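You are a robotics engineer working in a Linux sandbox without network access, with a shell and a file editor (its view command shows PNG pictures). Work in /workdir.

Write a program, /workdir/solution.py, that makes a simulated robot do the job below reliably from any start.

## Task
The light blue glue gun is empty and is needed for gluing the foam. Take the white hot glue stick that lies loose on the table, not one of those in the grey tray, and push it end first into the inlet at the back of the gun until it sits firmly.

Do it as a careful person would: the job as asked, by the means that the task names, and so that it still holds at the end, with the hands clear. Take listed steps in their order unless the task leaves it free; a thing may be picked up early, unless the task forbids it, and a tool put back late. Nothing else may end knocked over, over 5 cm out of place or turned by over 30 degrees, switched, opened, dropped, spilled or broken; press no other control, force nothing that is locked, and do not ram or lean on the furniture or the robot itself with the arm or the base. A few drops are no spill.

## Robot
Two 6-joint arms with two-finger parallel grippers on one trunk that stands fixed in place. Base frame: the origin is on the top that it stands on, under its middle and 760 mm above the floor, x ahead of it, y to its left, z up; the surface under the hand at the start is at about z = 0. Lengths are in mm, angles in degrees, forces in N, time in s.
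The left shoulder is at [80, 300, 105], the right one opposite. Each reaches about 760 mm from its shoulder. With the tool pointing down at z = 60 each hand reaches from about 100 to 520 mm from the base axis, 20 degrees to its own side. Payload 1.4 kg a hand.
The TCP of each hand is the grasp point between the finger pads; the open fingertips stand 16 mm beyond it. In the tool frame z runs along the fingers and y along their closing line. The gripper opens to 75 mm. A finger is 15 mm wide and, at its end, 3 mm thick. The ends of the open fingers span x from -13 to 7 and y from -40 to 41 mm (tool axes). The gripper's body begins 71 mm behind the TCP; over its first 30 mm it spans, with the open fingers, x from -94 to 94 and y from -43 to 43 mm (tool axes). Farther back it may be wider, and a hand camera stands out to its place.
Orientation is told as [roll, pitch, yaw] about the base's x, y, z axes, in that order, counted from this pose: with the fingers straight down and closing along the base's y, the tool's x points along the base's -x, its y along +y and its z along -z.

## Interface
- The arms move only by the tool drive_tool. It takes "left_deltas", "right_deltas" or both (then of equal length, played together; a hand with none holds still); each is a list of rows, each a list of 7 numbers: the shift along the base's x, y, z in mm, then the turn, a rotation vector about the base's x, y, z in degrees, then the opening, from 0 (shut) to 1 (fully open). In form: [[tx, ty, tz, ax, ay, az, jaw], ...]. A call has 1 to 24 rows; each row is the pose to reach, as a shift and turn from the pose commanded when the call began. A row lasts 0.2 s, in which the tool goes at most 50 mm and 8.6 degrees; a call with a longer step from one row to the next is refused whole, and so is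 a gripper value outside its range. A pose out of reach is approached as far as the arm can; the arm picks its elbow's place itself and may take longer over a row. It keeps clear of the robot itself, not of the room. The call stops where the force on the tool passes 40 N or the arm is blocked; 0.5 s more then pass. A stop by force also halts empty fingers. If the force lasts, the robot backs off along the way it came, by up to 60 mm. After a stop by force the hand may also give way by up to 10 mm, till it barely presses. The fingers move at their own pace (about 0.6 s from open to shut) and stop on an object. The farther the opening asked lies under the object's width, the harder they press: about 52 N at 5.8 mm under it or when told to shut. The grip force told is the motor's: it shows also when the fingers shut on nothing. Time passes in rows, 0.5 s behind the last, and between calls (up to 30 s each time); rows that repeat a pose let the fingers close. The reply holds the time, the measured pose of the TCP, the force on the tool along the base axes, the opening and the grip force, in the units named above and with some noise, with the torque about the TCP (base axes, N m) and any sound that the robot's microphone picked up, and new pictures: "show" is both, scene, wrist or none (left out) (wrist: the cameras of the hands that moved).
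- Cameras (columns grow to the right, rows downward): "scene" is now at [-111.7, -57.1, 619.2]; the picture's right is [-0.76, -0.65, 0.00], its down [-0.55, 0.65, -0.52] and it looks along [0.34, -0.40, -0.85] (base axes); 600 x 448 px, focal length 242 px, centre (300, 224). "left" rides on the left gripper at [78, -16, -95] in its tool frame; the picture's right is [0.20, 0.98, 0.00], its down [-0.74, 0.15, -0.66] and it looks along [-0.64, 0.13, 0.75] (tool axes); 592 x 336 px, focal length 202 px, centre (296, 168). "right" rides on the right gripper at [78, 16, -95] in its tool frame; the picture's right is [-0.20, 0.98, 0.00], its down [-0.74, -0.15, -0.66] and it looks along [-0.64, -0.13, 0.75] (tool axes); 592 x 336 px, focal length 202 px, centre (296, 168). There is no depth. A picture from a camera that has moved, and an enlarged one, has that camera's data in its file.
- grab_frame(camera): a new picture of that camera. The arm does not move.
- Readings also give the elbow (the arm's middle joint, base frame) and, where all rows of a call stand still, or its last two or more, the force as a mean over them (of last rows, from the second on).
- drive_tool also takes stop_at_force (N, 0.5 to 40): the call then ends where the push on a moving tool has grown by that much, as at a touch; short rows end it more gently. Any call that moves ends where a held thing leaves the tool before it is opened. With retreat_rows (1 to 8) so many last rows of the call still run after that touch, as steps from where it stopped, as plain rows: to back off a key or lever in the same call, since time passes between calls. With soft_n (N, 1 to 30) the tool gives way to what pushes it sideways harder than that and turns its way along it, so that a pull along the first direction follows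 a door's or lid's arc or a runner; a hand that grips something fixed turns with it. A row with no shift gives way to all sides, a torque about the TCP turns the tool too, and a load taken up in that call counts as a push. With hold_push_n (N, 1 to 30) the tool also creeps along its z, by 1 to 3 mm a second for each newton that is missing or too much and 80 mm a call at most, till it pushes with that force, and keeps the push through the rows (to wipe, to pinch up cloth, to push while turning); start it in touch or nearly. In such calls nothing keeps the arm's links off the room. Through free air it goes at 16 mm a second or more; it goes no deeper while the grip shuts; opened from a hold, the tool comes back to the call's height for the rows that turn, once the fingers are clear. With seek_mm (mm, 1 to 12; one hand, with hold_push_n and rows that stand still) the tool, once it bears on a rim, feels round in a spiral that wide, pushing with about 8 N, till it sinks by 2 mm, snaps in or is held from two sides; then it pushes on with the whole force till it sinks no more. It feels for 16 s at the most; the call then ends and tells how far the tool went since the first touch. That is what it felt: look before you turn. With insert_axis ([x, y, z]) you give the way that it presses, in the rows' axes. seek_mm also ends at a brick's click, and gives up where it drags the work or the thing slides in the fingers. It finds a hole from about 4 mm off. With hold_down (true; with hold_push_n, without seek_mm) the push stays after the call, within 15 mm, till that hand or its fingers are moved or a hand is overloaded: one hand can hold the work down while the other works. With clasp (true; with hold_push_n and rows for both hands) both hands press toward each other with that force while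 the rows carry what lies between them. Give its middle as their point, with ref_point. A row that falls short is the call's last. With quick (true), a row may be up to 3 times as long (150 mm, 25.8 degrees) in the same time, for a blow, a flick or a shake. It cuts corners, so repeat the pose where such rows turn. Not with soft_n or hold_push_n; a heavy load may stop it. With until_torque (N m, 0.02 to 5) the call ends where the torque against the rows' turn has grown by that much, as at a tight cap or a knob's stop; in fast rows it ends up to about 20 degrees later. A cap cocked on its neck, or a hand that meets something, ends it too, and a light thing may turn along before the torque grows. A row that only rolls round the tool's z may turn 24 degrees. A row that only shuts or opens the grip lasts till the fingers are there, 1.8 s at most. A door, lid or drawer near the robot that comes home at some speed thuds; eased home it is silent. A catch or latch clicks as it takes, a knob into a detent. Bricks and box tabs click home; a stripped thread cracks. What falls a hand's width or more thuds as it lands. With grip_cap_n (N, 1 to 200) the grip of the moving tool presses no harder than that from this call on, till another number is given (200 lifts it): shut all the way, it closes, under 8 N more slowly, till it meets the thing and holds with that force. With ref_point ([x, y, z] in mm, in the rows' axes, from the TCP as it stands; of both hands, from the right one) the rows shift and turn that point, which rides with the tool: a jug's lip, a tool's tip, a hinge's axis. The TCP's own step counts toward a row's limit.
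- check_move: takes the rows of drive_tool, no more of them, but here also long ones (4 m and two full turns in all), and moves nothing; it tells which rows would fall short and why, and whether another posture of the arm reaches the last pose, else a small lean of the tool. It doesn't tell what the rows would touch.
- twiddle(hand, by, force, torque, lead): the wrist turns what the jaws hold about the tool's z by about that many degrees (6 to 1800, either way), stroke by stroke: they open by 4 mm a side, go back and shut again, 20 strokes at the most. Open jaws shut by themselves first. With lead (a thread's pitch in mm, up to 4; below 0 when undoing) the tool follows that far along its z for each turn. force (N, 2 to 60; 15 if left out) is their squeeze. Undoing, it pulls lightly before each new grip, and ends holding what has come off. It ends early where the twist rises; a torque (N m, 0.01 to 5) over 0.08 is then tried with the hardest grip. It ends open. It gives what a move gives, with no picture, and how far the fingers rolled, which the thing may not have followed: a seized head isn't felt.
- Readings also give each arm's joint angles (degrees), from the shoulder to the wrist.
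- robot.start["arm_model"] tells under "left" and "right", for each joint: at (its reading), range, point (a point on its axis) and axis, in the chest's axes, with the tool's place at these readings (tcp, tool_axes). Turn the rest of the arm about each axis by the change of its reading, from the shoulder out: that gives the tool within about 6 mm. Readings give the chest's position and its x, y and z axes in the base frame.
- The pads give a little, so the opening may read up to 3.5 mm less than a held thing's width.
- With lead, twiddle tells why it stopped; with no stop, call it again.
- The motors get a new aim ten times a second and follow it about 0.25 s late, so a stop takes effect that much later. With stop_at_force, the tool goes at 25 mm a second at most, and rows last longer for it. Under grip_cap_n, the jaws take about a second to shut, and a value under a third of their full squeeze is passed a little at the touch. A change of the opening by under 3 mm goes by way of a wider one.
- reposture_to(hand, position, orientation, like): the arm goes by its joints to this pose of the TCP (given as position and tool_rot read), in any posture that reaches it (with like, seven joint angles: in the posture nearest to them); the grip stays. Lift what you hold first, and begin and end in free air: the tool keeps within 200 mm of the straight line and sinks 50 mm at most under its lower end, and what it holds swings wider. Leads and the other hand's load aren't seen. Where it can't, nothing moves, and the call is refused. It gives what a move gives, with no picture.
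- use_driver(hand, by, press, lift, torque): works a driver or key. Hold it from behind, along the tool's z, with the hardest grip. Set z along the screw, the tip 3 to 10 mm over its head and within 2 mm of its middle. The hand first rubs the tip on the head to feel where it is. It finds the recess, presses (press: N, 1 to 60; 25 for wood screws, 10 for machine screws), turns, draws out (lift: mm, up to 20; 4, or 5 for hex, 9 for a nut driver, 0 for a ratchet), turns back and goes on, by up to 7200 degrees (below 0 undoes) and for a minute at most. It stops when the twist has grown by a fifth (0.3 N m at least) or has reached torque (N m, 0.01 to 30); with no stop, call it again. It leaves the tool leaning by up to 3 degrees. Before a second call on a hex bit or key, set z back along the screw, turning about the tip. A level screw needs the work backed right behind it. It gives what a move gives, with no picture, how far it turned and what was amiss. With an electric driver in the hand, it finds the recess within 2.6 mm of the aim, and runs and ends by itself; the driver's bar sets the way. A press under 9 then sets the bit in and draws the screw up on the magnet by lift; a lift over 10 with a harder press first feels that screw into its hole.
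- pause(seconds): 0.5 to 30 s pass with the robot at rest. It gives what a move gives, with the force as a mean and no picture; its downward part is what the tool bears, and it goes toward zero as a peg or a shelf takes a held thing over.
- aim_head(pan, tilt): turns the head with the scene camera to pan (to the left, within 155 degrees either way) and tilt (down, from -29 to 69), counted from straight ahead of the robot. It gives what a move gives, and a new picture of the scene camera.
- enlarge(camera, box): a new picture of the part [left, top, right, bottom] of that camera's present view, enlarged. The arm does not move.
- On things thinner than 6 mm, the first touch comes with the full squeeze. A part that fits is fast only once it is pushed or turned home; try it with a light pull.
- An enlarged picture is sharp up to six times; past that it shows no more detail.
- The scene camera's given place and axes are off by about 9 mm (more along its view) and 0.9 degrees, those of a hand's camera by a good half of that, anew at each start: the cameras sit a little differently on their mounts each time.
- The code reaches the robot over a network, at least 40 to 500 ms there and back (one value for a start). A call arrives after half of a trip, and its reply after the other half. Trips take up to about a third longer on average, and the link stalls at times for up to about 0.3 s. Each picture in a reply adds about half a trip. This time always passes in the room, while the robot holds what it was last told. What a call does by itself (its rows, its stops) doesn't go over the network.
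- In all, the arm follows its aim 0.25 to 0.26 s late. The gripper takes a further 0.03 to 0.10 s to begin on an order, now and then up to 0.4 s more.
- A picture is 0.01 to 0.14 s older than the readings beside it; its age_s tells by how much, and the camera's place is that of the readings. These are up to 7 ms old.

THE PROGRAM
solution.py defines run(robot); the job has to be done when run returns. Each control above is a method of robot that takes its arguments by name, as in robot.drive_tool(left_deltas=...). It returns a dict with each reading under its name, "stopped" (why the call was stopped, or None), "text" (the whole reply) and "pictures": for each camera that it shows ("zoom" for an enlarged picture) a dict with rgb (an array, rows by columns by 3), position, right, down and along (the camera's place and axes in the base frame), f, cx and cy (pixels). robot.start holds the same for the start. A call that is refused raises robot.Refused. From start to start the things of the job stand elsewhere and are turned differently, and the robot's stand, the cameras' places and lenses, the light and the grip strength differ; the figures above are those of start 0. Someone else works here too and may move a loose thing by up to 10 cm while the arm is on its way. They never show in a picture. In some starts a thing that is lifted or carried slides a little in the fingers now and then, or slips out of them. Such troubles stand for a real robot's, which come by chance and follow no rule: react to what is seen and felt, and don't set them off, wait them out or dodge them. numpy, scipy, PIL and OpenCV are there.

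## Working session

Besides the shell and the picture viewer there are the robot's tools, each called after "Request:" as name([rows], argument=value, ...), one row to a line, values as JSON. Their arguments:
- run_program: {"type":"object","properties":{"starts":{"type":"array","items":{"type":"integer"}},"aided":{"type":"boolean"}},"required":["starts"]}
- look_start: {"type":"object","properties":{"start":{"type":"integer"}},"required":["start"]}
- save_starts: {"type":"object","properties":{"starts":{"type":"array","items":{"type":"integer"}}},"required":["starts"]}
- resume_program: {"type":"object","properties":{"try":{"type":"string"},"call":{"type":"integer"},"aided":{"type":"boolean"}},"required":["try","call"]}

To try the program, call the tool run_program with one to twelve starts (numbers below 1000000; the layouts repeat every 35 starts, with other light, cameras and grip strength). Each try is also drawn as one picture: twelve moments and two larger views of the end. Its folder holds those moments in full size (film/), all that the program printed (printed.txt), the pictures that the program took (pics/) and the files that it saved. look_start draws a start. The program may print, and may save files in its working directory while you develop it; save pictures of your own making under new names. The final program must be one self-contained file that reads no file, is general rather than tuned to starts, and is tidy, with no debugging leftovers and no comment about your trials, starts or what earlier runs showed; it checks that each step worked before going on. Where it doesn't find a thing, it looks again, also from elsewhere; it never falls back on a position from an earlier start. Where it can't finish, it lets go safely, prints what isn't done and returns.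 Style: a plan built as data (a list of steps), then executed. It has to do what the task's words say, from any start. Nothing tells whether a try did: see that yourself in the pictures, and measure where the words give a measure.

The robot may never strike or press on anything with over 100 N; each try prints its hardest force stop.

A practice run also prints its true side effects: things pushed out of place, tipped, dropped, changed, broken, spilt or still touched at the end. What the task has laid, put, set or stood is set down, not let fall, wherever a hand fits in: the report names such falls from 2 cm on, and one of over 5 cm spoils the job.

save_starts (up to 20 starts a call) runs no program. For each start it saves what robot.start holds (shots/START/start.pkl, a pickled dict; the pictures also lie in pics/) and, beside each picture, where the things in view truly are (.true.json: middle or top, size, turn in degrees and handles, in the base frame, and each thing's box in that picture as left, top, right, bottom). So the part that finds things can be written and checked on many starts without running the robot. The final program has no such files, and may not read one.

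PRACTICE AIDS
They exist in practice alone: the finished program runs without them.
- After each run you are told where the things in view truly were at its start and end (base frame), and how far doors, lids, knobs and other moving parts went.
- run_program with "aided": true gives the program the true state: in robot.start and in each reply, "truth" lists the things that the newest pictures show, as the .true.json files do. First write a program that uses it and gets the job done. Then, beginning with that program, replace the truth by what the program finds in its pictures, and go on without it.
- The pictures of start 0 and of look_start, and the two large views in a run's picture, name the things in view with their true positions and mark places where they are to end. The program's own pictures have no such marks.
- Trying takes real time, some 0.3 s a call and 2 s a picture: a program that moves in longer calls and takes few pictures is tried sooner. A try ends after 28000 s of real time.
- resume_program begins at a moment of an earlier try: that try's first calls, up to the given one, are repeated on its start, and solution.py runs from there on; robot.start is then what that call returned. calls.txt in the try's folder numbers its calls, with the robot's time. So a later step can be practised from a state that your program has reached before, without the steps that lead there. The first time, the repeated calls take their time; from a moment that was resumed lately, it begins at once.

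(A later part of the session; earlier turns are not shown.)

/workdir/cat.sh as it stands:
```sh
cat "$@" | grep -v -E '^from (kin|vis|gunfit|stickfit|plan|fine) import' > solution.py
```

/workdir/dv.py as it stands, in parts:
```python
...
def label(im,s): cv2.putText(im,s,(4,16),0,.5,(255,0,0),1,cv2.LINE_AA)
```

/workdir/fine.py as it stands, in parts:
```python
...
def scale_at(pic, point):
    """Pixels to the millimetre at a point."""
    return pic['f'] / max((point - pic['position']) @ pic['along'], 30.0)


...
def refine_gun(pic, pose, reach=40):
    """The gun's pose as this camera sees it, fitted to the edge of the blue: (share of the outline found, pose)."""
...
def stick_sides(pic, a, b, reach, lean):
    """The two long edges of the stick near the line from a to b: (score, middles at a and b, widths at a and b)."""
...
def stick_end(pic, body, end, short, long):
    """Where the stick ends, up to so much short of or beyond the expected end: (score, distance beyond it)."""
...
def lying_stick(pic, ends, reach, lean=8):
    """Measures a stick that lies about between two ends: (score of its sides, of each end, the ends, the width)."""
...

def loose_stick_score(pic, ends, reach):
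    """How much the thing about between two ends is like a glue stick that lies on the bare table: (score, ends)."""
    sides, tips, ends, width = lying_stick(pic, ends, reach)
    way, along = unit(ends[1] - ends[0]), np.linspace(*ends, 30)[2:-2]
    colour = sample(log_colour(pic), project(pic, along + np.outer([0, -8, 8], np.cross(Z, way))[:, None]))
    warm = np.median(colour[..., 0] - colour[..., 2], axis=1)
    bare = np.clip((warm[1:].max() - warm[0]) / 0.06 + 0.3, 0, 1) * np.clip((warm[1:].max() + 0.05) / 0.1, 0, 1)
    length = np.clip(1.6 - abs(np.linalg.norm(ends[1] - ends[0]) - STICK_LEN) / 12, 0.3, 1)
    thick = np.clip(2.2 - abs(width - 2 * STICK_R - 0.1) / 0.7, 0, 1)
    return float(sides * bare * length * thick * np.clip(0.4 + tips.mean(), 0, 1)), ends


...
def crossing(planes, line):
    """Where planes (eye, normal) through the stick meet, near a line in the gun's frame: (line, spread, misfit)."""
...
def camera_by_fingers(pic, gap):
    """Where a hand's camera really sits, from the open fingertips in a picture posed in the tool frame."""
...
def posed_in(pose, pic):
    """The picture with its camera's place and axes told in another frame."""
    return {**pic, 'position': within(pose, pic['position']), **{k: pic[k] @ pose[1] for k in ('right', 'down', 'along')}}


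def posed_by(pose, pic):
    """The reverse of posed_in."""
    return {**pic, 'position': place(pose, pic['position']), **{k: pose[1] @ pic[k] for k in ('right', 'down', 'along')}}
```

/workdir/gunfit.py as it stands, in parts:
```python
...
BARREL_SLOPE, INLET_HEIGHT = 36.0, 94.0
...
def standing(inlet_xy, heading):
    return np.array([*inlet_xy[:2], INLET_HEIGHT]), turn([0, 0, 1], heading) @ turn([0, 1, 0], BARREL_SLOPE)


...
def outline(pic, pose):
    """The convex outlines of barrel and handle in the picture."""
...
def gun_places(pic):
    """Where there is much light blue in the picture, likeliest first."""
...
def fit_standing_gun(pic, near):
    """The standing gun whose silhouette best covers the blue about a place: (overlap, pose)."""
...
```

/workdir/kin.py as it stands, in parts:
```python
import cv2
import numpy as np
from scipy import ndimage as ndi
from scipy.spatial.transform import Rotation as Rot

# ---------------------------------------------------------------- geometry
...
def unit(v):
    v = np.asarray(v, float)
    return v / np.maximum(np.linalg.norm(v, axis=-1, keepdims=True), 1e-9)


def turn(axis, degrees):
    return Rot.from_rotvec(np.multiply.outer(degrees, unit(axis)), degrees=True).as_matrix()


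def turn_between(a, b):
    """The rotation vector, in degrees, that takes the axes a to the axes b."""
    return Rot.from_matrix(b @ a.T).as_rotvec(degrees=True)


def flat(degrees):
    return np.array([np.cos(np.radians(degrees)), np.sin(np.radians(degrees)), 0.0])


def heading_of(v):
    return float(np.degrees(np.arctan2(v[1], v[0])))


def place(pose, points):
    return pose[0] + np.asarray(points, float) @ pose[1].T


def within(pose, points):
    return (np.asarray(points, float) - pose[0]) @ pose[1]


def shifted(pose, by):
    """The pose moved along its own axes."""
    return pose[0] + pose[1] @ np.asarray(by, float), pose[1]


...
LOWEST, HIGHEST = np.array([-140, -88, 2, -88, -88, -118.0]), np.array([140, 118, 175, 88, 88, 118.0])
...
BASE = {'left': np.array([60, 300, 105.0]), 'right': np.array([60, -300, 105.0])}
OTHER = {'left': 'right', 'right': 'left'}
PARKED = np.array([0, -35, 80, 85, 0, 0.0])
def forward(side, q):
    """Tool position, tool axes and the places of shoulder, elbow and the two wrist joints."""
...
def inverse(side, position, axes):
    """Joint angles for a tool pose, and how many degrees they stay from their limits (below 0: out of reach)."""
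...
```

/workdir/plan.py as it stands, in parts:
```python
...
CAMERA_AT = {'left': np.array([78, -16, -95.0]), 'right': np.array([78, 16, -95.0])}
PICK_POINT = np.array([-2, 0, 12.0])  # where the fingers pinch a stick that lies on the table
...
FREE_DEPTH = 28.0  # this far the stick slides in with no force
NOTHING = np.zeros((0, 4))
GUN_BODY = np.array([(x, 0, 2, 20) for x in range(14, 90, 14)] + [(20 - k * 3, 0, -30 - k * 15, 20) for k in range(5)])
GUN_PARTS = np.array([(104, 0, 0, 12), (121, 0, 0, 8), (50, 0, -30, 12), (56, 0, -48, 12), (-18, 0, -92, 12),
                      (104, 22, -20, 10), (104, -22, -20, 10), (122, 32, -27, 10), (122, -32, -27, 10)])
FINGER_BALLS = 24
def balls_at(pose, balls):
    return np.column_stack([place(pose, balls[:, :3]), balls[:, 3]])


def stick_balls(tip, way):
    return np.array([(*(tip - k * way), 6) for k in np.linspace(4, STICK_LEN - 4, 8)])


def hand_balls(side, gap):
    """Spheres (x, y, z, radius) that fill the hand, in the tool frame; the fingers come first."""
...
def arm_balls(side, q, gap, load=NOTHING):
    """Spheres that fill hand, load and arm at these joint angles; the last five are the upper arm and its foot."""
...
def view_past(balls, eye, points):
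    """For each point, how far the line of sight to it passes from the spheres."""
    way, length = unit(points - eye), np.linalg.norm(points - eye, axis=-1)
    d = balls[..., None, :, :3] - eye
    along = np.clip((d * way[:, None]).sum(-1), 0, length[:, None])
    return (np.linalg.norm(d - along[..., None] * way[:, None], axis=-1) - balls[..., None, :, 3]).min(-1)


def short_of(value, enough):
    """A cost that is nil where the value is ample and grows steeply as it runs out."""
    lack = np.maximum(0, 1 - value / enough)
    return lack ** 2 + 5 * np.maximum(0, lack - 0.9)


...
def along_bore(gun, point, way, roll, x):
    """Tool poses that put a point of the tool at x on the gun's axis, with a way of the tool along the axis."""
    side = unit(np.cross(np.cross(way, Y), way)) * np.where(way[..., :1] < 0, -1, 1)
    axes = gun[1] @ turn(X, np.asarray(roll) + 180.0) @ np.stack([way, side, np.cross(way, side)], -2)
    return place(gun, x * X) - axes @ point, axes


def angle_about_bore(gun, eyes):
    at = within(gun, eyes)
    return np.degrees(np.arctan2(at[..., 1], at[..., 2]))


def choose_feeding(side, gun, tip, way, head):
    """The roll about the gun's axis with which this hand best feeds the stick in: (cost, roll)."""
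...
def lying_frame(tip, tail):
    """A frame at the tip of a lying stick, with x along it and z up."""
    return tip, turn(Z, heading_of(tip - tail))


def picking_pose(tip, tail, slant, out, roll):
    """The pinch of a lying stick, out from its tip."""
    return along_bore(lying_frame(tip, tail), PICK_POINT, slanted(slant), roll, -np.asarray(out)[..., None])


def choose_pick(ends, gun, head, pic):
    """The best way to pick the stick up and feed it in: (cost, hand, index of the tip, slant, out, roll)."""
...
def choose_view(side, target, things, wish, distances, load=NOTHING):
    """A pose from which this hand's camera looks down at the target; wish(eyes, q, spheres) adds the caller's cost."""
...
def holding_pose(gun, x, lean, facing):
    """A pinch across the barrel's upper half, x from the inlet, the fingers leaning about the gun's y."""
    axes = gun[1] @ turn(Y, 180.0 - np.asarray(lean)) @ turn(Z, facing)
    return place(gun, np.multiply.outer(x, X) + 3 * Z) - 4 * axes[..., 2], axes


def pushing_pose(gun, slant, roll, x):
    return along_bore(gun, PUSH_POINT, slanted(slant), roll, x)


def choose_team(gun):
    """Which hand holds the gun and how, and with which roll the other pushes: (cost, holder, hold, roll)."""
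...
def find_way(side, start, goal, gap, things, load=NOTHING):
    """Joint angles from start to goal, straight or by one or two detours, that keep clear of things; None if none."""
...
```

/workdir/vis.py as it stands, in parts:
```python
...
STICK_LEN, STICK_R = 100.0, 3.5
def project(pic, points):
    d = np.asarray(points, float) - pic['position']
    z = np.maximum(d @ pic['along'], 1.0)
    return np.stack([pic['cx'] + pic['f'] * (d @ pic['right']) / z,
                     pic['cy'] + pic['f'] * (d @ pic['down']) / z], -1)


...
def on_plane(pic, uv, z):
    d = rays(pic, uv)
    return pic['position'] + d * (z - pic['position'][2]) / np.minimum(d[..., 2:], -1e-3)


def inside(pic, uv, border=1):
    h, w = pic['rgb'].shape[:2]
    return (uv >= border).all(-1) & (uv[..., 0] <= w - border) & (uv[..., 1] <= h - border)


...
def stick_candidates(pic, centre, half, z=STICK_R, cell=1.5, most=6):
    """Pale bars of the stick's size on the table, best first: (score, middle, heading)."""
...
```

```bash
cd /workdir && python3 - <<'E'
s=open('kin.py').read()
s=s.replace("""import cv2
import numpy as np
from scipy import ndimage as ndi
from scipy.spatial.transform import Rotation as Rot
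""","""from collections import namedtuple

import cv2
import numpy as np
from scipy import ndimage as ndi
from scipy.spatial.transform import Rotation as Rot, Slerp
""")
s=s.replace('''def flat(degrees):''','''def turn_onto(a, b):
    """The least turn that takes the way a to the way b."""
    return turn(np.cross(a, b), np.degrees(np.arctan2(np.linalg.norm(np.cross(a, b)), a @ b)))


def flat(degrees):''')
open('kin.py','w').write(s)
E
cat > main.py <<'E'
from plan import *
# ---------------------------------------------------------------- the robot
OPEN, PICK_GAP, HOLD_GAP, PUSH_GAP = 75.0, 22.0, 55.0, 30.0
GUN_MIDDLE = np.array([25, 0, -12.0])
STANDOFF = 35.0
HEAD_AIMS = [(-23, 55), (-55, 62), (20, 58)]
LOOKOUTS = [np.array([swing, -10, 85, 70, 0, 0.0]) for swing in (40, 0, -30)]
TABLE_PARTS = np.array([(290, -190, 0), (290, 200, 0)], float)


class Setback(Exception):
    """A step did not work: the hands withdraw and the plan is taken up again."""


def paced(poses, step):
    """Poses along a path, from its first pose on, no more than one row apart."""
    positions, turns = np.array([p[0] for p in poses]), Rot.from_matrix([p[1] for p in poses])
    effort = np.maximum(np.linalg.norm(np.diff(positions, axis=0), axis=1) / step,
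                        np.degrees((turns[1:] * turns[:-1].inv()).magnitude()) / 6.5)
    marks = np.append(0, np.cumsum(effort + 1e-6))
    at = np.linspace(0, marks[-1], int(marks[-1]) + 2)
    return list(zip(np.stack([np.interp(at, marks, p) for p in positions.T], 1), Slerp(marks, turns)(at).as_matrix()))


class Arm:
    """One arm. Its poses are the readings plus the drift and skew that its camera has shown."""

    def __init__(self, job, side):
        self.job, self.side = job, side
        self.drift, self.skew = np.zeros(3), np.eye(3)
        self.jaw = OPEN
        self.stick = None  # tip and way of the held stick, in the tool frame
        self.way_out = None  # the pose to go straight back to from close work
        self.lens = posed_in(self.read(), job.reading['pictures'][side])
        self.mount = np.zeros(3)

    def told(self, name):
        return np.array(self.job.reading[f'{self.side}_{name}'], float)

    def read(self):
        axes = Rot.from_euler('xyz', self.told('tool_rot'), degrees=True).as_matrix()
        return self.told('position'), axes @ np.diag([-1.0, 1.0, -1.0])

    def pose(self):
        position, axes = self.read()
        return position + self.drift, self.skew @ axes

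    def as_read(self, pose):
        return pose[0] - self.drift, self.skew.T @ pose[1]

    def gap(self):
        return float(self.told('finger_gap'))

    def load(self):
        return NOTHING if self.stick is None else stick_balls(*self.stick)

    def balls(self):
        return arm_balls(self.side, inverse(self.side, *self.pose())[0], self.gap(), self.load())

    def posed(self, pic):
        """A picture of this hand's camera, placed as well as is known."""
        pic = posed_in(self.read(), pic)
        return posed_by(self.pose(), {**pic, 'position': pic['position'] + self.mount})

    def correct(self, seen, real):
        """Takes up the error that makes this hand's camera see a pose other than the real one."""
        position = place(real, within(seen, self.pose()[0]))
        self.drift, self.skew = position - self.read()[0], real[1] @ seen[1].T @ self.skew

    def follow(self, poses, step=35, **options):
        """Drives through poses, given as readings; tells whether it got through with no stop."""
        path = paced([self.read(), *poses], step)
        for k in range(0, len(path) - 1, 22):
            (origin, axes), part = path[k], path[k + 1:k + 23]
            rows = [[*map(float, (*(p - origin), *turn_between(axes, a))), self.jaw / OPEN] for p, a in part]
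            if self.job.call('drive_tool', **{self.side + '_deltas': rows + rows[-1:]}, **options)['stopped']:
                return False
            if np.linalg.norm(self.read()[0] - part[-1][0]) > 40:
                return False
        return True

    def move(self, pose, step=35, **options):
        return self.follow([self.as_read(pose)], step, **options)

    def reach(self, pose, step=20, within_mm=1.5, tries=3):
        """Goes straight to a pose, and again while the readings fall short of it."""
        for _ in range(tries):
            if not self.move(pose, step):
                raise Setback(f'the {self.side} hand met something')
            if np.linalg.norm(self.pose()[0] - pose[0]) < within_mm:
                return
        if np.linalg.norm(self.pose()[0] - pose[0]) > 10:
            raise Setback(f'the {self.side} hand fell short')

    def swing(self, goal):
        """Goes to joint angles by a way that is clear of the gun and the other arm."""
        for _ in range(3):
            start = inverse(self.side, *self.read())[0]
            if np.abs(start - goal).max() < 3:
                return
            path = find_way(self.side, start, goal, max(self.gap(), self.jaw), self.job.things(self.side), self.load())
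            if path is None:
                break
            self.follow(zip(*forward(self.side, path)[:2]))
            if self.job.reading['stopped']:
                break
        if np.abs(inverse(self.side, *self.read())[0] - goal).max() > 8:
            raise Setback(f'the {self.side} arm found no free way')

    def travel(self, pose):
        self.swing(np.clip(inverse(self.side, *self.as_read(pose))[0], LOWEST + 1, HIGHEST - 1))
        self.reach(pose, within_mm=3, tries=2)

    def grip(self, jaw, shift=(0, 0, 0), **options):
        self.jaw = jaw
        rows = [[*map(float, shift), 0, 0, 0, jaw / OPEN]] * 4
        self.job.call('drive_tool', **{self.side + '_deltas': rows}, **options)
        return self.gap()

    def withdraw(self):
        """Backs out of close work, letting go of all but a carried stick."""
        if self.way_out is not None:
            if self.stick is None and self.jaw < PICK_GAP:
                self.grip(self.gap() + 22)
            self.move(self.way_out, step=15)
            self.way_out = None

    def park(self):
        self.withdraw()
        self.swing(PARKED)
        self.drift, self.skew = np.zeros(3), np.eye(3)


class Job:
    """The robot and what is known of gun and stick."""

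    def __init__(self, robot):
        self.robot, self.reading = robot, robot.start
        self.head = robot.start['pictures']['scene']
        self.arms = {side: Arm(self, side) for side in BASE}
        self.gun = None
        self.stick_is = 'lying'  # then 'held', 'started', 'seated'
        self.ends = self.table = None  # the lying stick, and a picture of the table about it
        self.feeder = None
        self.views = []
        self.depth = 0.0

    def call(self, control, **arguments):
        reply = getattr(self.robot, control)(**arguments)
        if 'left_position' in reply:
            self.reading = reply
        return reply

    def things(self, side):
        """Spheres for all that this arm has to keep clear of."""
        found = [self.arms[OTHER[side]].balls()]
        if self.gun is not None:
            found.append(balls_at(self.gun, np.vstack([GUN_BODY, GUN_PARTS])))
        if self.stick_is in ('started', 'seated'):
            found.append(balls_at(self.gun, stick_balls(self.depth * X, X)))
        return np.vstack(found)

    def look(self, camera, point, radius):
        """An enlarged picture of what lies about a point."""
        arm = self.arms.get(camera)
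        whole = arm.posed(posed_by(arm.read(), arm.lens)) if arm else self.head
        size = np.array(whole['rgb'].shape[1::-1])
        half = size * min(0.5, radius * scale_at(whole, point) / size[1])
        centre = np.clip(project(whole, point), half, size - half)
        box = [int(v) for v in (*(centre - half), *(centre + half))]
        pic = self.call('enlarge', camera=camera, box=box)['pictures']['zoom']
        return arm.posed(pic) if arm else pic

    def lookouts(self):
        """Whole pictures of the table from one place after another: (camera, picture)."""
        for pan, tilt in HEAD_AIMS:
            self.head = self.call('aim_head', pan=pan, tilt=tilt)['pictures']['scene']
            yield 'scene', self.head
        for side, arm in self.arms.items():
            for q in LOOKOUTS:
                arm.swing(q * [-np.sign(BASE[side][1]), 1, 1, 1, 1, 1])
                yield side, arm.posed(self.call('grab_frame', camera=side)['pictures'][side])
            arm.park()

    def sight_gun(self, camera, reach):
        """A picture of the gun, posed in the gun's own frame; None if the gun is not made out.

        What the head sees sets the gun's place; what a hand sees sets that arm's error."""
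        pic = self.look(camera, place(self.gun, GUN_MIDDLE), 80 + 0.7 * reach)
        share, seen = refine_gun(pic, self.gun, reach)
        if share < 0.55:
            return None
        if camera in self.arms:
            self.arms[camera].correct(seen, self.gun)
        else:
            self.gun = standing(on_plane(pic, project(pic, seen[0]), INLET_HEIGHT), heading_of(seen[1][:, 0]))
        return posed_in(seen, pic)

    def take_bearings(self, arm, work):
        """Shows the gun to a hand from a posture like that of its work, so that the arm's error there is known."""
        wanted = inverse(arm.side, *work)[0]
        view = choose_view(arm.side, place(self.gun, GUN_MIDDLE), self.things(arm.side),
                           lambda eyes, q, balls: (((q - wanted) / [40, 40, 40, 60, 70, 120]) ** 2).sum(-1),
                           (180, 230, 290), arm.load())
        if view is None:
            raise Setback(f'the {arm.side} hand cannot look at the gun')
        arm.travel(view)
        if self.sight_gun(arm.side, 45) is None:
            raise Setback('the gun is not where it was')


# ---------------------------------------------------------------- the steps
def clear_view(job):
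    for arm in sorted(job.arms.values(), key=lambda arm: arm.gap()):
        arm.withdraw()
    for arm in sorted(job.arms.values(), key=lambda arm: -arm.pose()[0][2]):
        arm.park()


def check_cameras(job):
    """Finds how each hand's camera sits on its mount, from the open fingertips against two backgrounds."""
    for side, arm in job.arms.items():
        if not arm.mount.any() and arm.gap() > OPEN - 2:
            rgb = np.maximum(arm.lens['rgb'], job.call('grab_frame', camera=side)['pictures'][side]['rgb'])
            score, eye = camera_by_fingers({**arm.lens, 'rgb': rgb}, arm.gap())
            if score > 0.45:
                arm.mount = eye - arm.lens['position']


def find_gun(job):
    for camera, whole in job.lookouts():
        for near in gun_places(whole)[:4]:
            score, gun = fit_standing_gun(job.look(camera, near, 130), near)
            if score > 0.78:
                job.gun = gun
                if job.sight_gun(camera, 12) is not None:
                    return
    raise Setback('the glue gun was not found')


def find_stick(job):
    for camera, whole in job.lookouts():
        for part in sorted(TABLE_PARTS, key=lambda part: np.linalg.norm(part - job.gun[0])):
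            if not inside(whole, project(whole, part)):
                continue
            table = job.look(camera, part, 300)
            for _, middle, heading in stick_candidates(table, part, 330):
                ends = middle + np.outer([-0.5, 0.5], STICK_LEN * flat(heading))
                score, ends = loose_stick_score(job.look(camera, middle, 90), ends, 10)
                if score > 0.7:
                    job.ends, job.table = ends, table
                    return
    raise Setback('no loose glue stick was found')


def seen_part(pic, a, b, balls):
    """The longest stretch of the line from a to b that is in the picture and not behind the spheres."""
    points = np.linspace(a, b, 25)
    labels, count = ndi.label(inside(pic, project(pic, points), 6) & (view_past(balls, pic['position'], points) > 1))
    stretch = points[labels == 1 + np.bincount(labels, minlength=2)[1:].argmax()] if count else points[:1]
    return (stretch[0], stretch[-1]) if np.linalg.norm(stretch[-1] - stretch[0]) > 12 else None


def centre_on_stick(job, arm, tip, tail, reach):
    """Takes up the arm's error across the lying stick and about the upright."""
    pic = job.look(arm.side, (tip + tail) / 2, 55 + reach)
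    part = seen_part(pic, *np.linspace(tip, tail, 13)[[1, -2]], arm.balls()[:FINGER_BALLS])
    score, line, _ = stick_sides(pic, *part, reach, 6) if part else (0, None, None)
    if score < 0.5:
        raise Setback('the stick is not where it was')
    a, b = on_plane(pic, project(pic, line), STICK_R)
    arm.correct(lying_frame(a, b), lying_frame(*part))


def pick_up(job):
    _, side, k, slant, out, roll = choose_pick(job.ends, job.gun, job.head['position'], job.table)
    arm, tip, tail = job.arms[side], job.ends[k], job.ends[1 - k]
    position, axes = picking_pose(tip, tail, slant, out, roll)
    wanted = inverse(side, position, axes)[0]
    arm.jaw = PICK_GAP
    view = choose_view(side, (tip + tail) / 2, job.things(side),
                       lambda eyes, q, balls: (((q - wanted) / [30, 30, 30, 40, 50, 60]) ** 2).sum(-1), (190, 230, 280))
    arm.travel(view)
    score, ends = loose_stick_score(job.look(side, (tip + tail) / 2, 110), np.array([tip, tail]), 35, 12)
    if score < 0.4:
        raise Setback('the stick is not where it was')
    arm.correct(lying_frame(ends.mean(0), ends[1]), lying_frame((tip + tail) / 2, tail))
    arm.travel((position + 55 * Z, axes))
    arm.way_out = position + 55 * Z, axes
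    centre_on_stick(job, arm, tip, tail, 16)
    arm.reach((position + 24 * Z, axes))
    centre_on_stick(job, arm, tip, tail, 8)
    arm.reach((position + 20 * Z, axes), within_mm=1)
    for _ in range(3):
        arm.move((position - 22 * Z, axes), step=5, stop_at_force=6)
        if arm.pose()[0][2] < position[2] + 13:
            break
    arm.grip(0, -(2 + 12 * abs(np.sin(np.radians(roll)))) * Z)
    way = (tip - tail) @ arm.pose()[1] * [1, 0, 1]
    arm.stick = PICK_POINT + out * unit(way), unit(way)
    job.feeder, job.stick_is = arm, 'held'
    arm.withdraw()
    check_grip(job)


def check_grip(job):
    if job.stick_is == 'held' and not 3.2 < job.feeder.gap() < 8:
        job.stick_is, job.feeder.stick = 'lying', None
        job.feeder.grip(PICK_GAP)
        raise Setback('the stick is not in the fingers')


def choose_views(job, arm, work):
    """Two views of the inlet from well apart: the head's if that is free, else both by the other hand."""
    balls = arm_balls(arm.side, inverse(arm.side, *work)[0], 8)
    points, axis = place(job.gun, np.outer([-30, -20, -10, 0, 30, 60], X)), job.gun[1][:, 0]
    head, helper = job.head['position'], OTHER[arm.side]
    things = np.vstack([balls, balls_at(job.gun, np.vstack([GUN_BODY, GUN_PARTS]))])
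    free = (view_past(balls, head, points)[1:] > 3).all() and abs(unit(points[3] - head) @ axis) < 0.8
    views, eyes_taken = ([('scene', None)], [head]) if free else ([], [])

    def wish(eyes, q, filled):
        along = unit(points[3] - eyes) @ axis
        cost = 2 * along ** 2 + 3 * np.minimum(along, 0) ** 2 + short_of(view_past(balls, eyes[:, None], points[1]) [:, 0] + 10, 30)
        for eye in eyes_taken:
            cost = cost + 3 * np.cos(np.radians(angle_about_bore(job.gun, eyes) - angle_about_bore(job.gun, eye))) ** 2
        if free:
            return cost + 3 * short_of(view_past(filled, head, points).min(-1) + 10, 40)
        return cost + (0 if eyes_taken else 1 - np.abs(np.sin(np.radians(angle_about_bore(job.gun, eyes)))))

    while len(views) < 2:
        pose = choose_view(helper, points[2], things, wish, (160, 200, 250, 320))
        if pose is None:
            raise Setback('the other hand cannot look at the inlet')
        views.append((helper, pose))
        eyes_taken.append(place(pose, CAMERA_AT[helper]))
    return views


def inlet_pictures(job, reach):
    """Pictures from the chosen views, posed in the gun's frame."""
    pics = []
    for camera, pose in job.views:
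        far = pose is not None and np.linalg.norm(job.arms[camera].pose()[0] - pose[0]) > 45
        if far:
            job.arms[camera].travel(pose)
        pics.append(job.sight_gun(camera, 45 if far else reach))
        if pics[-1] is None:
            raise Setback('the gun is not where it was')
    job.views.reverse()
    return pics


def held_line(job):
    """Tip and way of the held stick in the gun's frame, by the arm's readings."""
    tip, way = job.feeder.stick
    pose = job.feeder.pose()
    return within(job.gun, place(pose, tip)), pose[1] @ way @ job.gun[1]


def sight_stick(job, reach):
    """Measures the held stick against the gun and notes how it lies in the hand."""
    check_grip(job)
    arm, pics = job.feeder, inlet_pictures(job, 15)
    tip, way = held_line(job)
    out = np.linalg.norm(arm.stick[0] - PICK_POINT)
    line = np.array([tip - max(3 + reach / 2, tip[0] + 5) * way, tip - (out - 16) * way])
    fingers = balls_at((within(job.gun, arm.pose()[0]), job.gun[1].T @ arm.pose()[1]), hand_balls(arm.side, 6))
    planes = []
    for pic in pics:
        part = seen_part(pic, *line, fingers)
        score, ends, _ = stick_sides(pic, *part, reach, 10) if part else (0, None, None)
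        if score < 0.45:
            raise Setback('the stick was not seen at the inlet')
        planes.append((pic['position'], unit(np.cross(*(ends - pic['position'])))))
    line = crossing(planes, np.array([tip, line[1]]))[0]
    tip, way = line[0], unit(line[0] - line[1])
    if tip[0] < -8:
        found = np.array([stick_end(pic, line[1], tip, reach + 4, min(reach + 4, -tip[0] - 7)) for pic in pics])
        if found[:, 0].max() > 0.35:
            tip = tip + way * found[found[:, 0].argmax(), 1]
    pose = arm.pose()
    arm.stick = within(pose, place(job.gun, tip)), job.gun[1] @ way @ pose[1]
    return tip, way


def aimed(job, x):
    """The feeding hand's pose that puts the stick on the gun's axis with its tip at x."""
    tip, way = job.feeder.stick
    axes = job.feeder.pose()[1]
    axes = turn_onto(axes @ way, job.gun[1][:, 0]) @ axes
    return place(job.gun, x * X) - axes @ tip, axes


def bring_stick(job):
    check_grip(job)
    arm = job.feeder
    roll = choose_feeding(arm.side, job.gun, *arm.stick, job.head['position'])[1]
    far, near = (along_bore(job.gun, *arm.stick, roll, x) for x in (-STANDOFF, -5))
    job.views = choose_views(job, arm, near)
    job.take_bearings(arm, far)
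    check_grip(job)
    arm.travel(far)
    arm.way_out = far


def line_up(job):
    for x, reach in ((-22, 18), (-12, 8), (-5, 4)):
        sight_stick(job, reach)
        job.feeder.reach(aimed(job, x), step=8, within_mm=0.8)


def advance(job, goal, step, give):
    """Feeds the stick along the axis till its tip is at goal or the hand lags by give: (x reached, lag)."""
    lag = 0.0
    while held_line(job)[0][0] < goal - 1 and lag < give:
        x = held_line(job)[0][0]
        by = min(step, goal - x, give + 1.5 - lag)
        job.feeder.move(aimed(job, x + by), step=3)
        lag = max(0.0, lag + by - (held_line(job)[0][0] - x))
    return held_line(job)[0][0], lag


def feed_in(job):
    arm = job.feeder
    for attempt in range(14):
        if attempt % 2 == 0:
            sight_stick(job, 4)
        for _ in range(5):
            tip = held_line(job)[0]
            if np.hypot(*tip[1:]) < 0.4 and tip[0] > -5:
                break
            arm.move(aimed(job, -3), step=3)
        x, lag = advance(job, 9, 4, 3.5)
        if x > 5.5:
            tip, way = sight_stick(job, 4)
            if tip[0] > 4 and np.linalg.norm((tip - way * tip[0] / way[0])) < 1.6:
                break
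        arm.move(aimed(job, -5 - lag), step=3)
    else:
        raise Setback('the stick did not enter the inlet')
    job.depth, lag = advance(job, FREE_DEPTH, 6, 4)
    if job.depth < 18:
        raise Setback('the stick jammed in the inlet')
    job.stick_is, arm.stick = 'started', None
    arm.way_out = shifted(arm.pose(), -45 * Z)
    arm.grip(PICK_GAP, -lag * job.gun[1][:, 0])
    arm.withdraw()


def take_hold(job):
    """One hand pinches the gun's barrel, the other the stick."""
    _, side, hold, push = choose_team(job.gun)
    holder, pusher = job.holder, job.pusher = job.arms[side], job.arms[OTHER[side]]
    hold, push = holding_pose(job.gun, *hold), pushing_pose(job.gun, *push, job.depth - STICK_LEN + 20)
    holder.jaw, pusher.jaw = HOLD_GAP, PUSH_GAP
    job.take_bearings(holder, hold)
    holder.travel(shifted(hold, -60 * Z))
    holder.way_out = holder.pose()
    job.sight_gun(side, 15)
    holder.reach(shifted(hold, -30 * Z))
    holder.reach(hold, step=10)
    if not 22 < holder.grip(0) < 30:
        raise Setback('the gun is not in the fingers')
    job.take_bearings(pusher, push)
    pusher.travel(shifted(push, -50 * Z))
    pusher.way_out = pusher.pose()
    pusher.reach(shifted(push, -25 * Z))
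    pusher.reach(push, step=10)
    if not 3.2 < pusher.grip(0) < 8:
        raise Setback('the stick is not in the fingers')
    job.stick_is = 'seated'


Step = namedtuple('Step', 'name act when')
ALWAYS = ('lying', 'held', 'started')
PLAN = [
    Step('clear the view', clear_view, ALWAYS),
    Step('check the hand cameras', check_cameras, ('lying',)),
    Step('find the glue gun', find_gun, ALWAYS),
    Step('find the loose stick', find_stick, ('lying',)),
    Step('pick the stick up', pick_up, ('lying',)),
    Step('bring it behind the inlet', bring_stick, ('held',)),
    Step('line it up with the inlet', line_up, ('held',)),
    Step('feed it in', feed_in, ('held',)),
    Step('take hold of gun and stick', take_hold, ('started',)),
]
ROUNDS = 2


def run(robot):
    job = Job(robot)
    for _ in range(ROUNDS):
        try:
            for step in PLAN:
                if job.stick_is in step.when:
                    step.act(job)
            return
        except (Setback, robot.Refused) as trouble:
            print(f'Could not {step.name}: {trouble}')
E
python3 - <<'E'
s=open('/workdir/fine.py').read()
s=s.replace("def loose_stick_score(pic, ends, reach):","def loose_stick_score(pic, ends, reach, lean=8):").replace("lying_stick(pic, ends, reach)\n    way, along","lying_stick(pic, ends, reach, lean)\n    way, along")
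open('/workdir/fine.py','w').write(s)
s=open('/workdir/plan.py').read()
s=s.replace('''    """For each point, how far the line of sight to it passes from the spheres."""
    way, length = unit(points - eye), np.linalg.norm(points - eye, axis=-1)
    d = balls[..., None, :, :3] - eye
''','''    """For each line of sight from an eye to a point, how far it passes from the spheres."""
    way, length = unit(points - eye), np.linalg.norm(points - eye, axis=-1)
    d = balls[..., None, :, :3] - eye[..., None, :]
''')
open('/workdir/plan.py','w').write(s)
s=open('/workdir/main.py').read()
s=s.replace("short_of(view_past(balls, eyes[:, None], points[1]) [:, 0] + 10, 30)","short_of(view_past(balls, eyes, points[1]) + 10, 30)")
open('/workdir/main.py','w').write(s)
E
cat > dev.py <<'E'
# ---------------------------------------------------------------- development tracing
import pickle, time, os, traceback
np.set_printoptions(precision=1, suppress=True, linewidth=200)
DEV = dict(n=0, calls=0, job=None, truth={}, t0=time.time())
def _pt(u): return tuple(int(x) for x in np.clip((np.array(u)-.5)*16,-1e6,1e6))
def _save(im, tag):
    DEV['n'] += 1; cv2.putText(im, f"{DEV['calls']} {tag}", (4,16), 0, .5, (255,0,0), 1, cv2.LINE_AA)
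    cv2.imwrite(f"ov{DEV['n']:03d}_{tag.split()[0]}.jpg", im[...,::-1])
def _line(im, pic, a, b, col, r):
    side = unit(np.cross(b-a, a-pic['position']))
    for k in (-1,1): cv2.line(im, _pt(project(pic,a+k*r*side)), _pt(project(pic,b+k*r*side)), col, 1, cv2.LINE_AA, 4)
def _wrap(name, show, owner=None):
    old = getattr(owner, name) if owner else globals()[name]
    def new(*a, **k):
        r = old(*a, **k)
        try: show(r, *a, **k)
        except Exception: traceback.print_exc()
        return r
    setattr(owner, name, new) if owner else globals().__setitem__(name, new)
def _gun(r, pic, pose, reach=40):
    im = pic['rgb'].copy()
    for p, c in ((pose,(0,0,255)), (r[1],(255,0,0))):
        for h in outline(pic, p): cv2.polylines(im, [np.clip((h-.5)*16,-1e6,1e6).astype(np.int32)], True, c, 1, cv2.LINE_AA, 4)
    _save(im, f'gun {r[0]:.2f}'); print(f"    gun share {r[0]:.2f} shift", r[1][0]-pose[0], 'turn', turn_between(pose[1], r[1][1]))
def _sides(r, pic, a, b, reach, lean):
    im = pic['rgb'].copy(); _line(im, pic, a, b, (0,0,255), 0); _line(im, pic, *r[1], (0,255,0), 4.5)
    _save(im, f'sides {r[0]:.2f}'); print(f"    sides {r[0]:.2f} off", np.linalg.norm(r[1]-[a,b],axis=1), 'w', r[2], f'len {np.linalg.norm(b-a):.0f}')
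_wrap('refine_gun', _gun); _wrap('stick_sides', _sides)
_wrap('stick_end', lambda r,*a: print(f'    end {r[0]:.2f} {r[1]:.1f}'))
_wrap('loose_stick_score', lambda r,*a: print(f'    loose {r[0]:.2f}', r[1].ravel()))
_wrap('fit_standing_gun', lambda r,*a: print(f'    standing {r[0]:.2f}', r[1][0], round(heading_of(r[1][1][:,0]))))
_wrap('camera_by_fingers', lambda r,p,g: print(f'    mount {r[0]:.2f}', r[1]-p['position']))
_wrap('choose_pick', lambda r,*a: print('    pick', [round(float(v),1) if not isinstance(v,str) else v for v in r]))
_wrap('choose_team', lambda r,*a: print('    team', round(r[0],1), r[1], np.array(r[2]), np.array(r[3])))
_wrap('choose_views', lambda r,j,*a: print('    views', [(c, round(float(angle_about_bore(j.gun, j.head['position'] if p is None else place(p, CAMERA_AT[c]))))) for c,p in r]))
_wrap('find_way', lambda r,s,a,b,*x: print('    way', s, a.round(), b.round(), None if r is None else len(r)))
_wrap('sight_stick', lambda r,*a: print('  stick tip', r[0], 'way', np.degrees(r[1][1:]), _true()))
_wrap('advance', lambda r,j,*a: print('  advance', np.array(r), held_line(j)[0]))
_wrap('correct', lambda r,s,*a: print('    bias', s.side, s.drift, turn_between(np.eye(3), s.skew)), Arm)
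_wrap('grip', lambda r,s,*a,**k: print('    grip', s.side, a[0], r, 'at', s.pose()[0]), Arm)
def _true():
    t = DEV['truth']; return ' | '.join(f"{k} {v}" for k, v in t.items())
def _call(r, job, control, **k):
    DEV['calls'] += 1
    for t in r.get('truth', []):
        if t['name'] == 'glue gun': DEV['truth']['gun'] = (t['centre'], t.get('yaw'), t.get('tilt'))
        if t['name'] == 'hot glue stick' and not 6.5 < t['centre'][2] < 8: DEV['truth']['stick'] = t['centre']
    extra = [l for l in r['text'].split('\n') if any(w in l.lower() for w in ('reach','sound','stop','click','thud','hear'))]
    if extra and control == 'drive_tool': print('    !', DEV['calls'], extra)
_wrap('call', _call, Job)
def _stepped(step, i):
    def act(job):
        DEV['job'] = job
        print(f"== {step.name} (call {DEV['calls']}, t {job.reading['time']}, real {time.time()-DEV['t0']:.0f})", _true())
        robot, job.robot = job.robot, None
        pickle.dump((i, job), open(f"job{DEV['calls']}.pkl", 'wb')); job.robot = robot
        step.act(job)
    return step._replace(act=act)
import sys
class _Unpickler(pickle.Unpickler):
    def find_class(self, module, name): return globals()[name] if name in ('Job','Arm') else super().find_class(module, name)
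if __name__ not in sys.modules:
    import types; sys.modules[__name__] = types.ModuleType(__name__)
sys.modules[__name__].Job, sys.modules[__name__].Arm = Job, Arm
PLAN = [_stepped(s, i) for i, s in enumerate(PLAN)]
def restore(robot, folder, call):
    i, job = _Unpickler(open(f'/workdir/runs/{folder}/job{call}.pkl', 'rb')).load()
    job.robot = robot; DEV['calls'] = call
    if 'left_position' in robot.start: job.reading = robot.start
    return i, job
E
sh cat.sh kin.py vis.py gunfit.py fine.py plan.py main.py dev.py && python3 -c "import solution"
```

```text
(no output)
```

Request:
run_program(starts=[61], aided=true)

```text
start 61: the program crashed; ended at 0 s after 0 calls; force stops 0; side effects: none; picture: runs/018_start61/film.png
truly, at the start (base frame, mm): hot glue stick middle [240.0, -391.0, 3.0], turned -178.0 degrees; glue gun inlet top [227.0, -201.0, 69.0], turned 30.0 degrees; bamboo board middle [361.0, 284.0, 8.0], turned -97.0 degrees; card fence middle [300.0, 300.0, 16.0], turned -126.0 degrees; felt pen middle [301.0, 237.0, 21.0], turned -37.0 degrees; long foam slab middle [565.0, 270.0, 11.0], turned -96.0 degrees; foam crumb middle [545.0, 398.0, 3.0], turned -25.0 degrees; pen cap middle [254.0, 174.0, 22.0], turned -37.0 degrees; foam crumb middle [508.0, 152.0, 3.0], turned -75.0 degrees; craft chick middle [581.0, 436.0, 38.0], turned -104.0 degrees; small foam block middle [538.0, 85.0, 11.0], turned -81.0 degrees; card offcut middle [438.0, 45.0, 0.0], turned -70.0 degrees; foam egg middle [552.0, 515.0, 27.0], turned -160.0 degrees; card offcut middle [410.0, 36.0, 0.0], turned 0.0 degrees; foam wing middle [660.0, 346.0, 5.0], turned -110.0 degrees; foam wing middle [667.0, 311.0, 5.0], turned 75.0 degrees
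truly, at the end (base frame, mm): hot glue stick middle [240.0, -391.0, 3.0], turned -178.0 degrees; glue gun inlet top [227.0, -201.0, 69.0], turned 30.0 degrees; bamboo board middle [361.0, 284.0, 8.0], turned -97.0 degrees; card fence middle [300.0, 300.0, 16.0], turned -126.0 degrees; felt pen middle [301.0, 237.0, 21.0], turned -37.0 degrees; long foam slab middle [565.0, 270.0, 11.0], turned -96.0 degrees; foam crumb middle [545.0, 398.0, 3.0], turned -25.0 degrees; pen cap middle [254.0, 174.0, 22.0], turned -37.0 degrees; foam crumb middle [508.0, 152.0, 3.0], turned -75.0 degrees; craft chick middle [581.0, 436.0, 38.0], turned -104.0 degrees; small foam block middle [538.0, 85.0, 11.0], turned -81.0 degrees; card offcut middle [438.0, 45.0, 0.0], turned -70.0 degrees; foam egg middle [552.0, 515.0, 27.0], turned -160.0 degrees; card offcut middle [410.0, 36.0, 0.0], turned 0.0 degrees; foam wing middle [660.0, 346.0, 5.0], turned -110.0 degrees; foam wing middle [667.0, 311.0, 5.0], turned 75.0 degrees
== clear the view (call 0, t 0.0, real 0) 
Traceback (most recent call last):
  File "solution.py", line 1245, in run
    step.act(job)
    ~~~~~~~~^^^^^
  File "solution.py", line 1304, in act
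    pickle.dump((i, job), open(f"job{DEV['calls']}.pkl", 'wb')); job.robot = robot
    ~~~~~~~~~~~^^^^^^^^^^^^^^^^^^^^^^^^^^^^^^^^^^^^^^^^^^^^^^^^
_pickle.PicklingError: Can't pickle <class '<run_path>.Job'>: import of module '<run_path>' failed
```

```bash
cd /workdir && python3 - <<'E'
s=open('dev.py').read()
a=s.index("import sys\n"); b=s.index("PLAN = [_stepped")
s=s[:a]+"""import sys, types
_m = sys.modules['devstate'] = types.ModuleType('devstate'); _m.Job, _m.Arm = Job, Arm
Job.__module__ = Arm.__module__ = 'devstate'
"""+s[b:]
s=s.replace("_Unpickler(open(f'/workdir/runs/{folder}/job{call}.pkl', 'rb')).load()","pickle.load(open(f'/workdir/runs/{folder}/job{call}.pkl', 'rb'))")
s+='''_print = print
_log = []
def print(*a):
    _log.append(' '.join(map(str, a))); open('log.txt', 'a').write(_log[-1] + '\\n')
    if _log[-1].startswith(('Could', 'Not', 'Done')): _print(_log[-1])
'''
open('dev.py','w').write(s)
E
cat > b.sh <<'E'
sh cat.sh kin.py vis.py gunfit.py fine.py plan.py main.py dev.py "$@" && python3 -c "import runpy; runpy.run_path('solution.py')"
E
sh b.sh
```

```text
(no output)
```

Request:
run_program(starts=[61], aided=true)

```text
start 61: the program ran to its end; ended at 41 s after 26 calls; force stops 0; side effects: none; picture: runs/019_start61/film.png
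truly, at the start (base frame, mm): hot glue stick middle [240.0, -391.0, 3.0], turned -178.0 degrees; glue gun inlet top [227.0, -201.0, 69.0], turned 30.0 degrees; bamboo board middle [361.0, 284.0, 8.0], turned -97.0 degrees; card fence middle [300.0, 300.0, 16.0], turned -126.0 degrees; felt pen middle [301.0, 237.0, 21.0], turned -37.0 degrees; long foam slab middle [565.0, 270.0, 11.0], turned -96.0 degrees; foam crumb middle [545.0, 398.0, 3.0], turned -25.0 degrees; pen cap middle [254.0, 174.0, 22.0], turned -37.0 degrees; foam crumb middle [508.0, 152.0, 3.0], turned -75.0 degrees; craft chick middle [581.0, 436.0, 38.0], turned -104.0 degrees; small foam block middle [538.0, 85.0, 11.0], turned -81.0 degrees; card offcut middle [438.0, 45.0, 0.0], turned -70.0 degrees; foam egg middle [552.0, 515.0, 27.0], turned -160.0 degrees; card offcut middle [410.0, 36.0, 0.0], turned 0.0 degrees; foam wing middle [660.0, 346.0, 5.0], turned -110.0 degrees; foam wing middle [667.0, 311.0, 5.0], turned 75.0 degrees
truly, at the end (base frame, mm): hot glue stick middle [240.0, -391.0, 3.0], turned -178.0 degrees; glue gun inlet top [227.0, -201.0, 69.0], turned 30.0 degrees; glue gun cord middle [359.0, -329.0, 6.0]; glue gun middle [245.0, -200.0, 53.0], turned -177.0 degrees; glue gun trigger middle [237.0, -200.0, 29.0], turned to -0.0 degrees (shut 0.0, open 24.0); wire stand middle [182.0, -203.0, 9.0], turned to -0.0 degrees (shut 0.0, open 125.0); ruler middle [212.0, -90.0, 1.0], turned -87.0 degrees; glue gun plug middle [558.0, -370.0, 45.0], turned -90.0 degrees; card fence middle [300.0, 300.0, 16.0], turned -126.0 degrees; felt pen middle [301.0, 237.0, 21.0], turned -37.0 degrees; glue stick tray middle [455.0, -85.0, 8.0], turned -94.0 degrees; drip tile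 middle [330.0, -25.0, 3.0], turned -107.0 degrees; pen cap middle [540.0, -167.0, 10.0], turned 179.0 degrees; pen cap middle [254.0, 174.0, 22.0], turned -37.0 degrees; bamboo board middle [361.0, 284.0, 8.0], turned -97.0 degrees; pen cap middle [570.0, -171.0, 10.0], turned 180.0 degrees
truly, parts that move: glue gun trigger turns from 0 (shut) to 24 (open) degrees: -0 at the start, -0 to -0 on the way, -0 at the end; wire stand turns from 0 (shut) to 125 (open) degrees: -0 at the start, -0 to -0 on the way, -0 at the end; socket switch turns from -11 (shut) to 11 (open) degrees: -11 at the start, -11 to -11 on the way, -11 at the end
Could not pick the stick up: the stick is not where it was
Could not pick the stick up: the stick is not where it was
```

```bash
cd /workdir && cat runs/019_start61/log.txt; ls runs/019_start61; cat mont.py
```

```text
== clear the view (call 0, t 0.0, real 0) 
    way left [-0. 25. 73. 82. -0. -0.] [  0. -35.  80.  85.   0.   0.] 24
    way left [ -3. -35.  80.  84.   2.  -2.] [  0. -35.  80.  85.   0.   0.] 2
    way right [-59.   1. 102.  77.  -0. -59.] [  0. -35.  80.  85.   0.   0.] 24
== check the hand cameras (call 3, t 6.8, real 5) stick [240.0, -391.0, 3.0] | gun ([245.0, -200.0, 53.0], -177.0, 0)
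    mount 0.88 [ 1.4 -4.2 -4.2]
    mount 0.80 [-5.1 -3.  -1.8]
== find the glue gun (call 5, t 6.8, real 8) stick [240.0, -391.0, 3.0] | gun ([245.0, -200.0, 53.0], -177.0, 0)
    standing 0.69 [647.2 270.   94. ] 107
    standing 0.96 [ 257.6 -193.7   94. ] -178
    gun share 0.90 shift [-0.3 -0.3  0.7] turn [ 0.5 -0.3  0.2]
== find the loose stick (call 9, t 9.0, real 15) stick [240.0, -391.0, 3.0] | gun ([245.0, -200.0, 53.0], -177.0, 0)
    sides 1.00 off [0.4 2. ] w [6.8 7.2] len 84
    end 0.87 0.6
    end 0.91 -0.8
    loose 1.00 [ 237.4 -434.3    3.5  235.4 -334.5    3.5]
== pick the stick up (call 12, t 13.1, real 22) stick [240.0, -391.0, 3.0] | gun ([245.0, -200.0, 53.0], -177.0, 0)
    pick [1.9, 'right', 0.0, 8.0, 62.0, 0.0]
    way right [  2. -35.  80.  85.  -1.   1.] [ -3. -17. 127.  70.  -1. -93.] 19
    sides 1.00 off [9.3 6.3] w [6.8 7.4] len 84
    end 0.09 -37.2
    end 0.96 -2.8
    loose 0.28 [ 244.9 -397.     3.5  241.5 -337.1    3.5]
Could not pick the stick up: the stick is not where it was
== clear the view (call 15, t 22.4, real 27) stick [240.0, -391.0, 3.0] | gun ([245.0, -200.0, 53.0], -177.0, 0)
    way right [ -3. -17. 127.  70.  -1. -93.] [  0. -35.  80.  85.   0.   0.] 19
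== check the hand cameras (call 16, t 26.8, real 30) stick [240.0, -391.0, 3.0] | gun ([245.0, -200.0, 53.0], -177.0, 0)
== find the glue gun (call 16, t 26.8, real 30) stick [240.0, -391.0, 3.0] | gun ([245.0, -200.0, 53.0], -177.0, 0)
    standing 0.71 [646.9 269.2  94. ] 106
    standing 0.95 [ 256.7 -194.4   94. ] -179
    gun share 0.89 shift [0.8 0.3 0.4] turn [ 0.5 -0.3  1.2]
== find the loose stick (call 20, t 27.9, real 36) stick [240.0, -391.0, 3.0] | gun ([245.0, -200.0, 53.0], -177.0, 0)
    sides 1.00 off [0.4 2. ] w [6.8 7.2] len 84
    end 0.88 0.6
    end 0.90 -1.0
    loose 1.00 [ 237.5 -434.3    3.5  235.4 -334.8    3.5]
== pick the stick up (call 23, t 32.0, real 41) stick [240.0, -391.0, 3.0] | gun ([245.0, -200.0, 53.0], -177.0, 0)
    pick [1.9, 'right', 0.0, 8.0, 62.0, 0.0]
    way right [  1. -35.  80.  85.  -1.   1.] [ -3. -17. 127.  70.  -1. -93.] 20
    sides 1.00 off [8.9 5.8] w [6.8 7.4] len 84
    end 0.09 -42.7
    end 0.97 -3.0
    loose 0.28 [ 244.2 -391.6    3.5  241.1 -337.5    3.5]
Could not pick the stick up: the stick is not where it was
calls.txt
film
film.png
job0.pkl
job12.pkl
job15.pkl
job16.pkl
job20.pkl
job23.pkl
job3.pkl
job5.pkl
job9.pkl
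log.txt
ov001_gun.jpg
ov002_sides.jpg
ov003_sides.jpg
ov004_gun.jpg
ov005_sides.jpg
ov006_sides.jpg
pics
printed.txt
solution.py
import sys
from PIL import Image,ImageDraw
out=sys.argv[1]; cols=int(sys.argv[2]); fs=sys.argv[3:]
ims=[Image.open(f).convert('RGB') for f in fs]
w=max(i.width for i in ims); rows=[ims[i:i+cols] for i in range(0,len(ims),cols)]
hs=[max(i.height for i in r) for r in rows]
M=Image.new('RGB',(w*cols,sum(hs))); y=0;k=0
for r,h in zip(rows,hs):
    for j,i in enumerate(r):
        ImageDraw.Draw(i).text((4,4),'/'.join(fs[k].split('/')[-3:]).replace('pics/',''),fill='red'); k+=1
        M.paste(i,(j*w,y))
    y+=h
M.save(out)
```

```bash
cd /workdir && python3 mont.py my/m.png 2 runs/019_start61/ov00[123]*; ls runs/019_start61/pics
```

```text
000_left.json
000_left.png
000_right.json
000_right.png
000_scene.json
000_scene.png
005_left.json
005_left.png
006_right.json
006_right.png
007_scene.json
007_scene.png
008_zoom.json
008_zoom.png
009_zoom.json
009_zoom.png
010_zoom.json
010_zoom.png
011_scene.json
011_scene.png
012_zoom.json
012_zoom.png
013_zoom.json
013_zoom.png
017_zoom.json
017_zoom.png
020_scene.json
020_scene.png
021_zoom.json
021_zoom.png
022_zoom.json
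022_zoom.png
023_zoom.json
023_zoom.png
024_scene.json
024_scene.png
025_zoom.json
025_zoom.png
026_zoom.json
026_zoom.png
030_zoom.json
030_zoom.png
```

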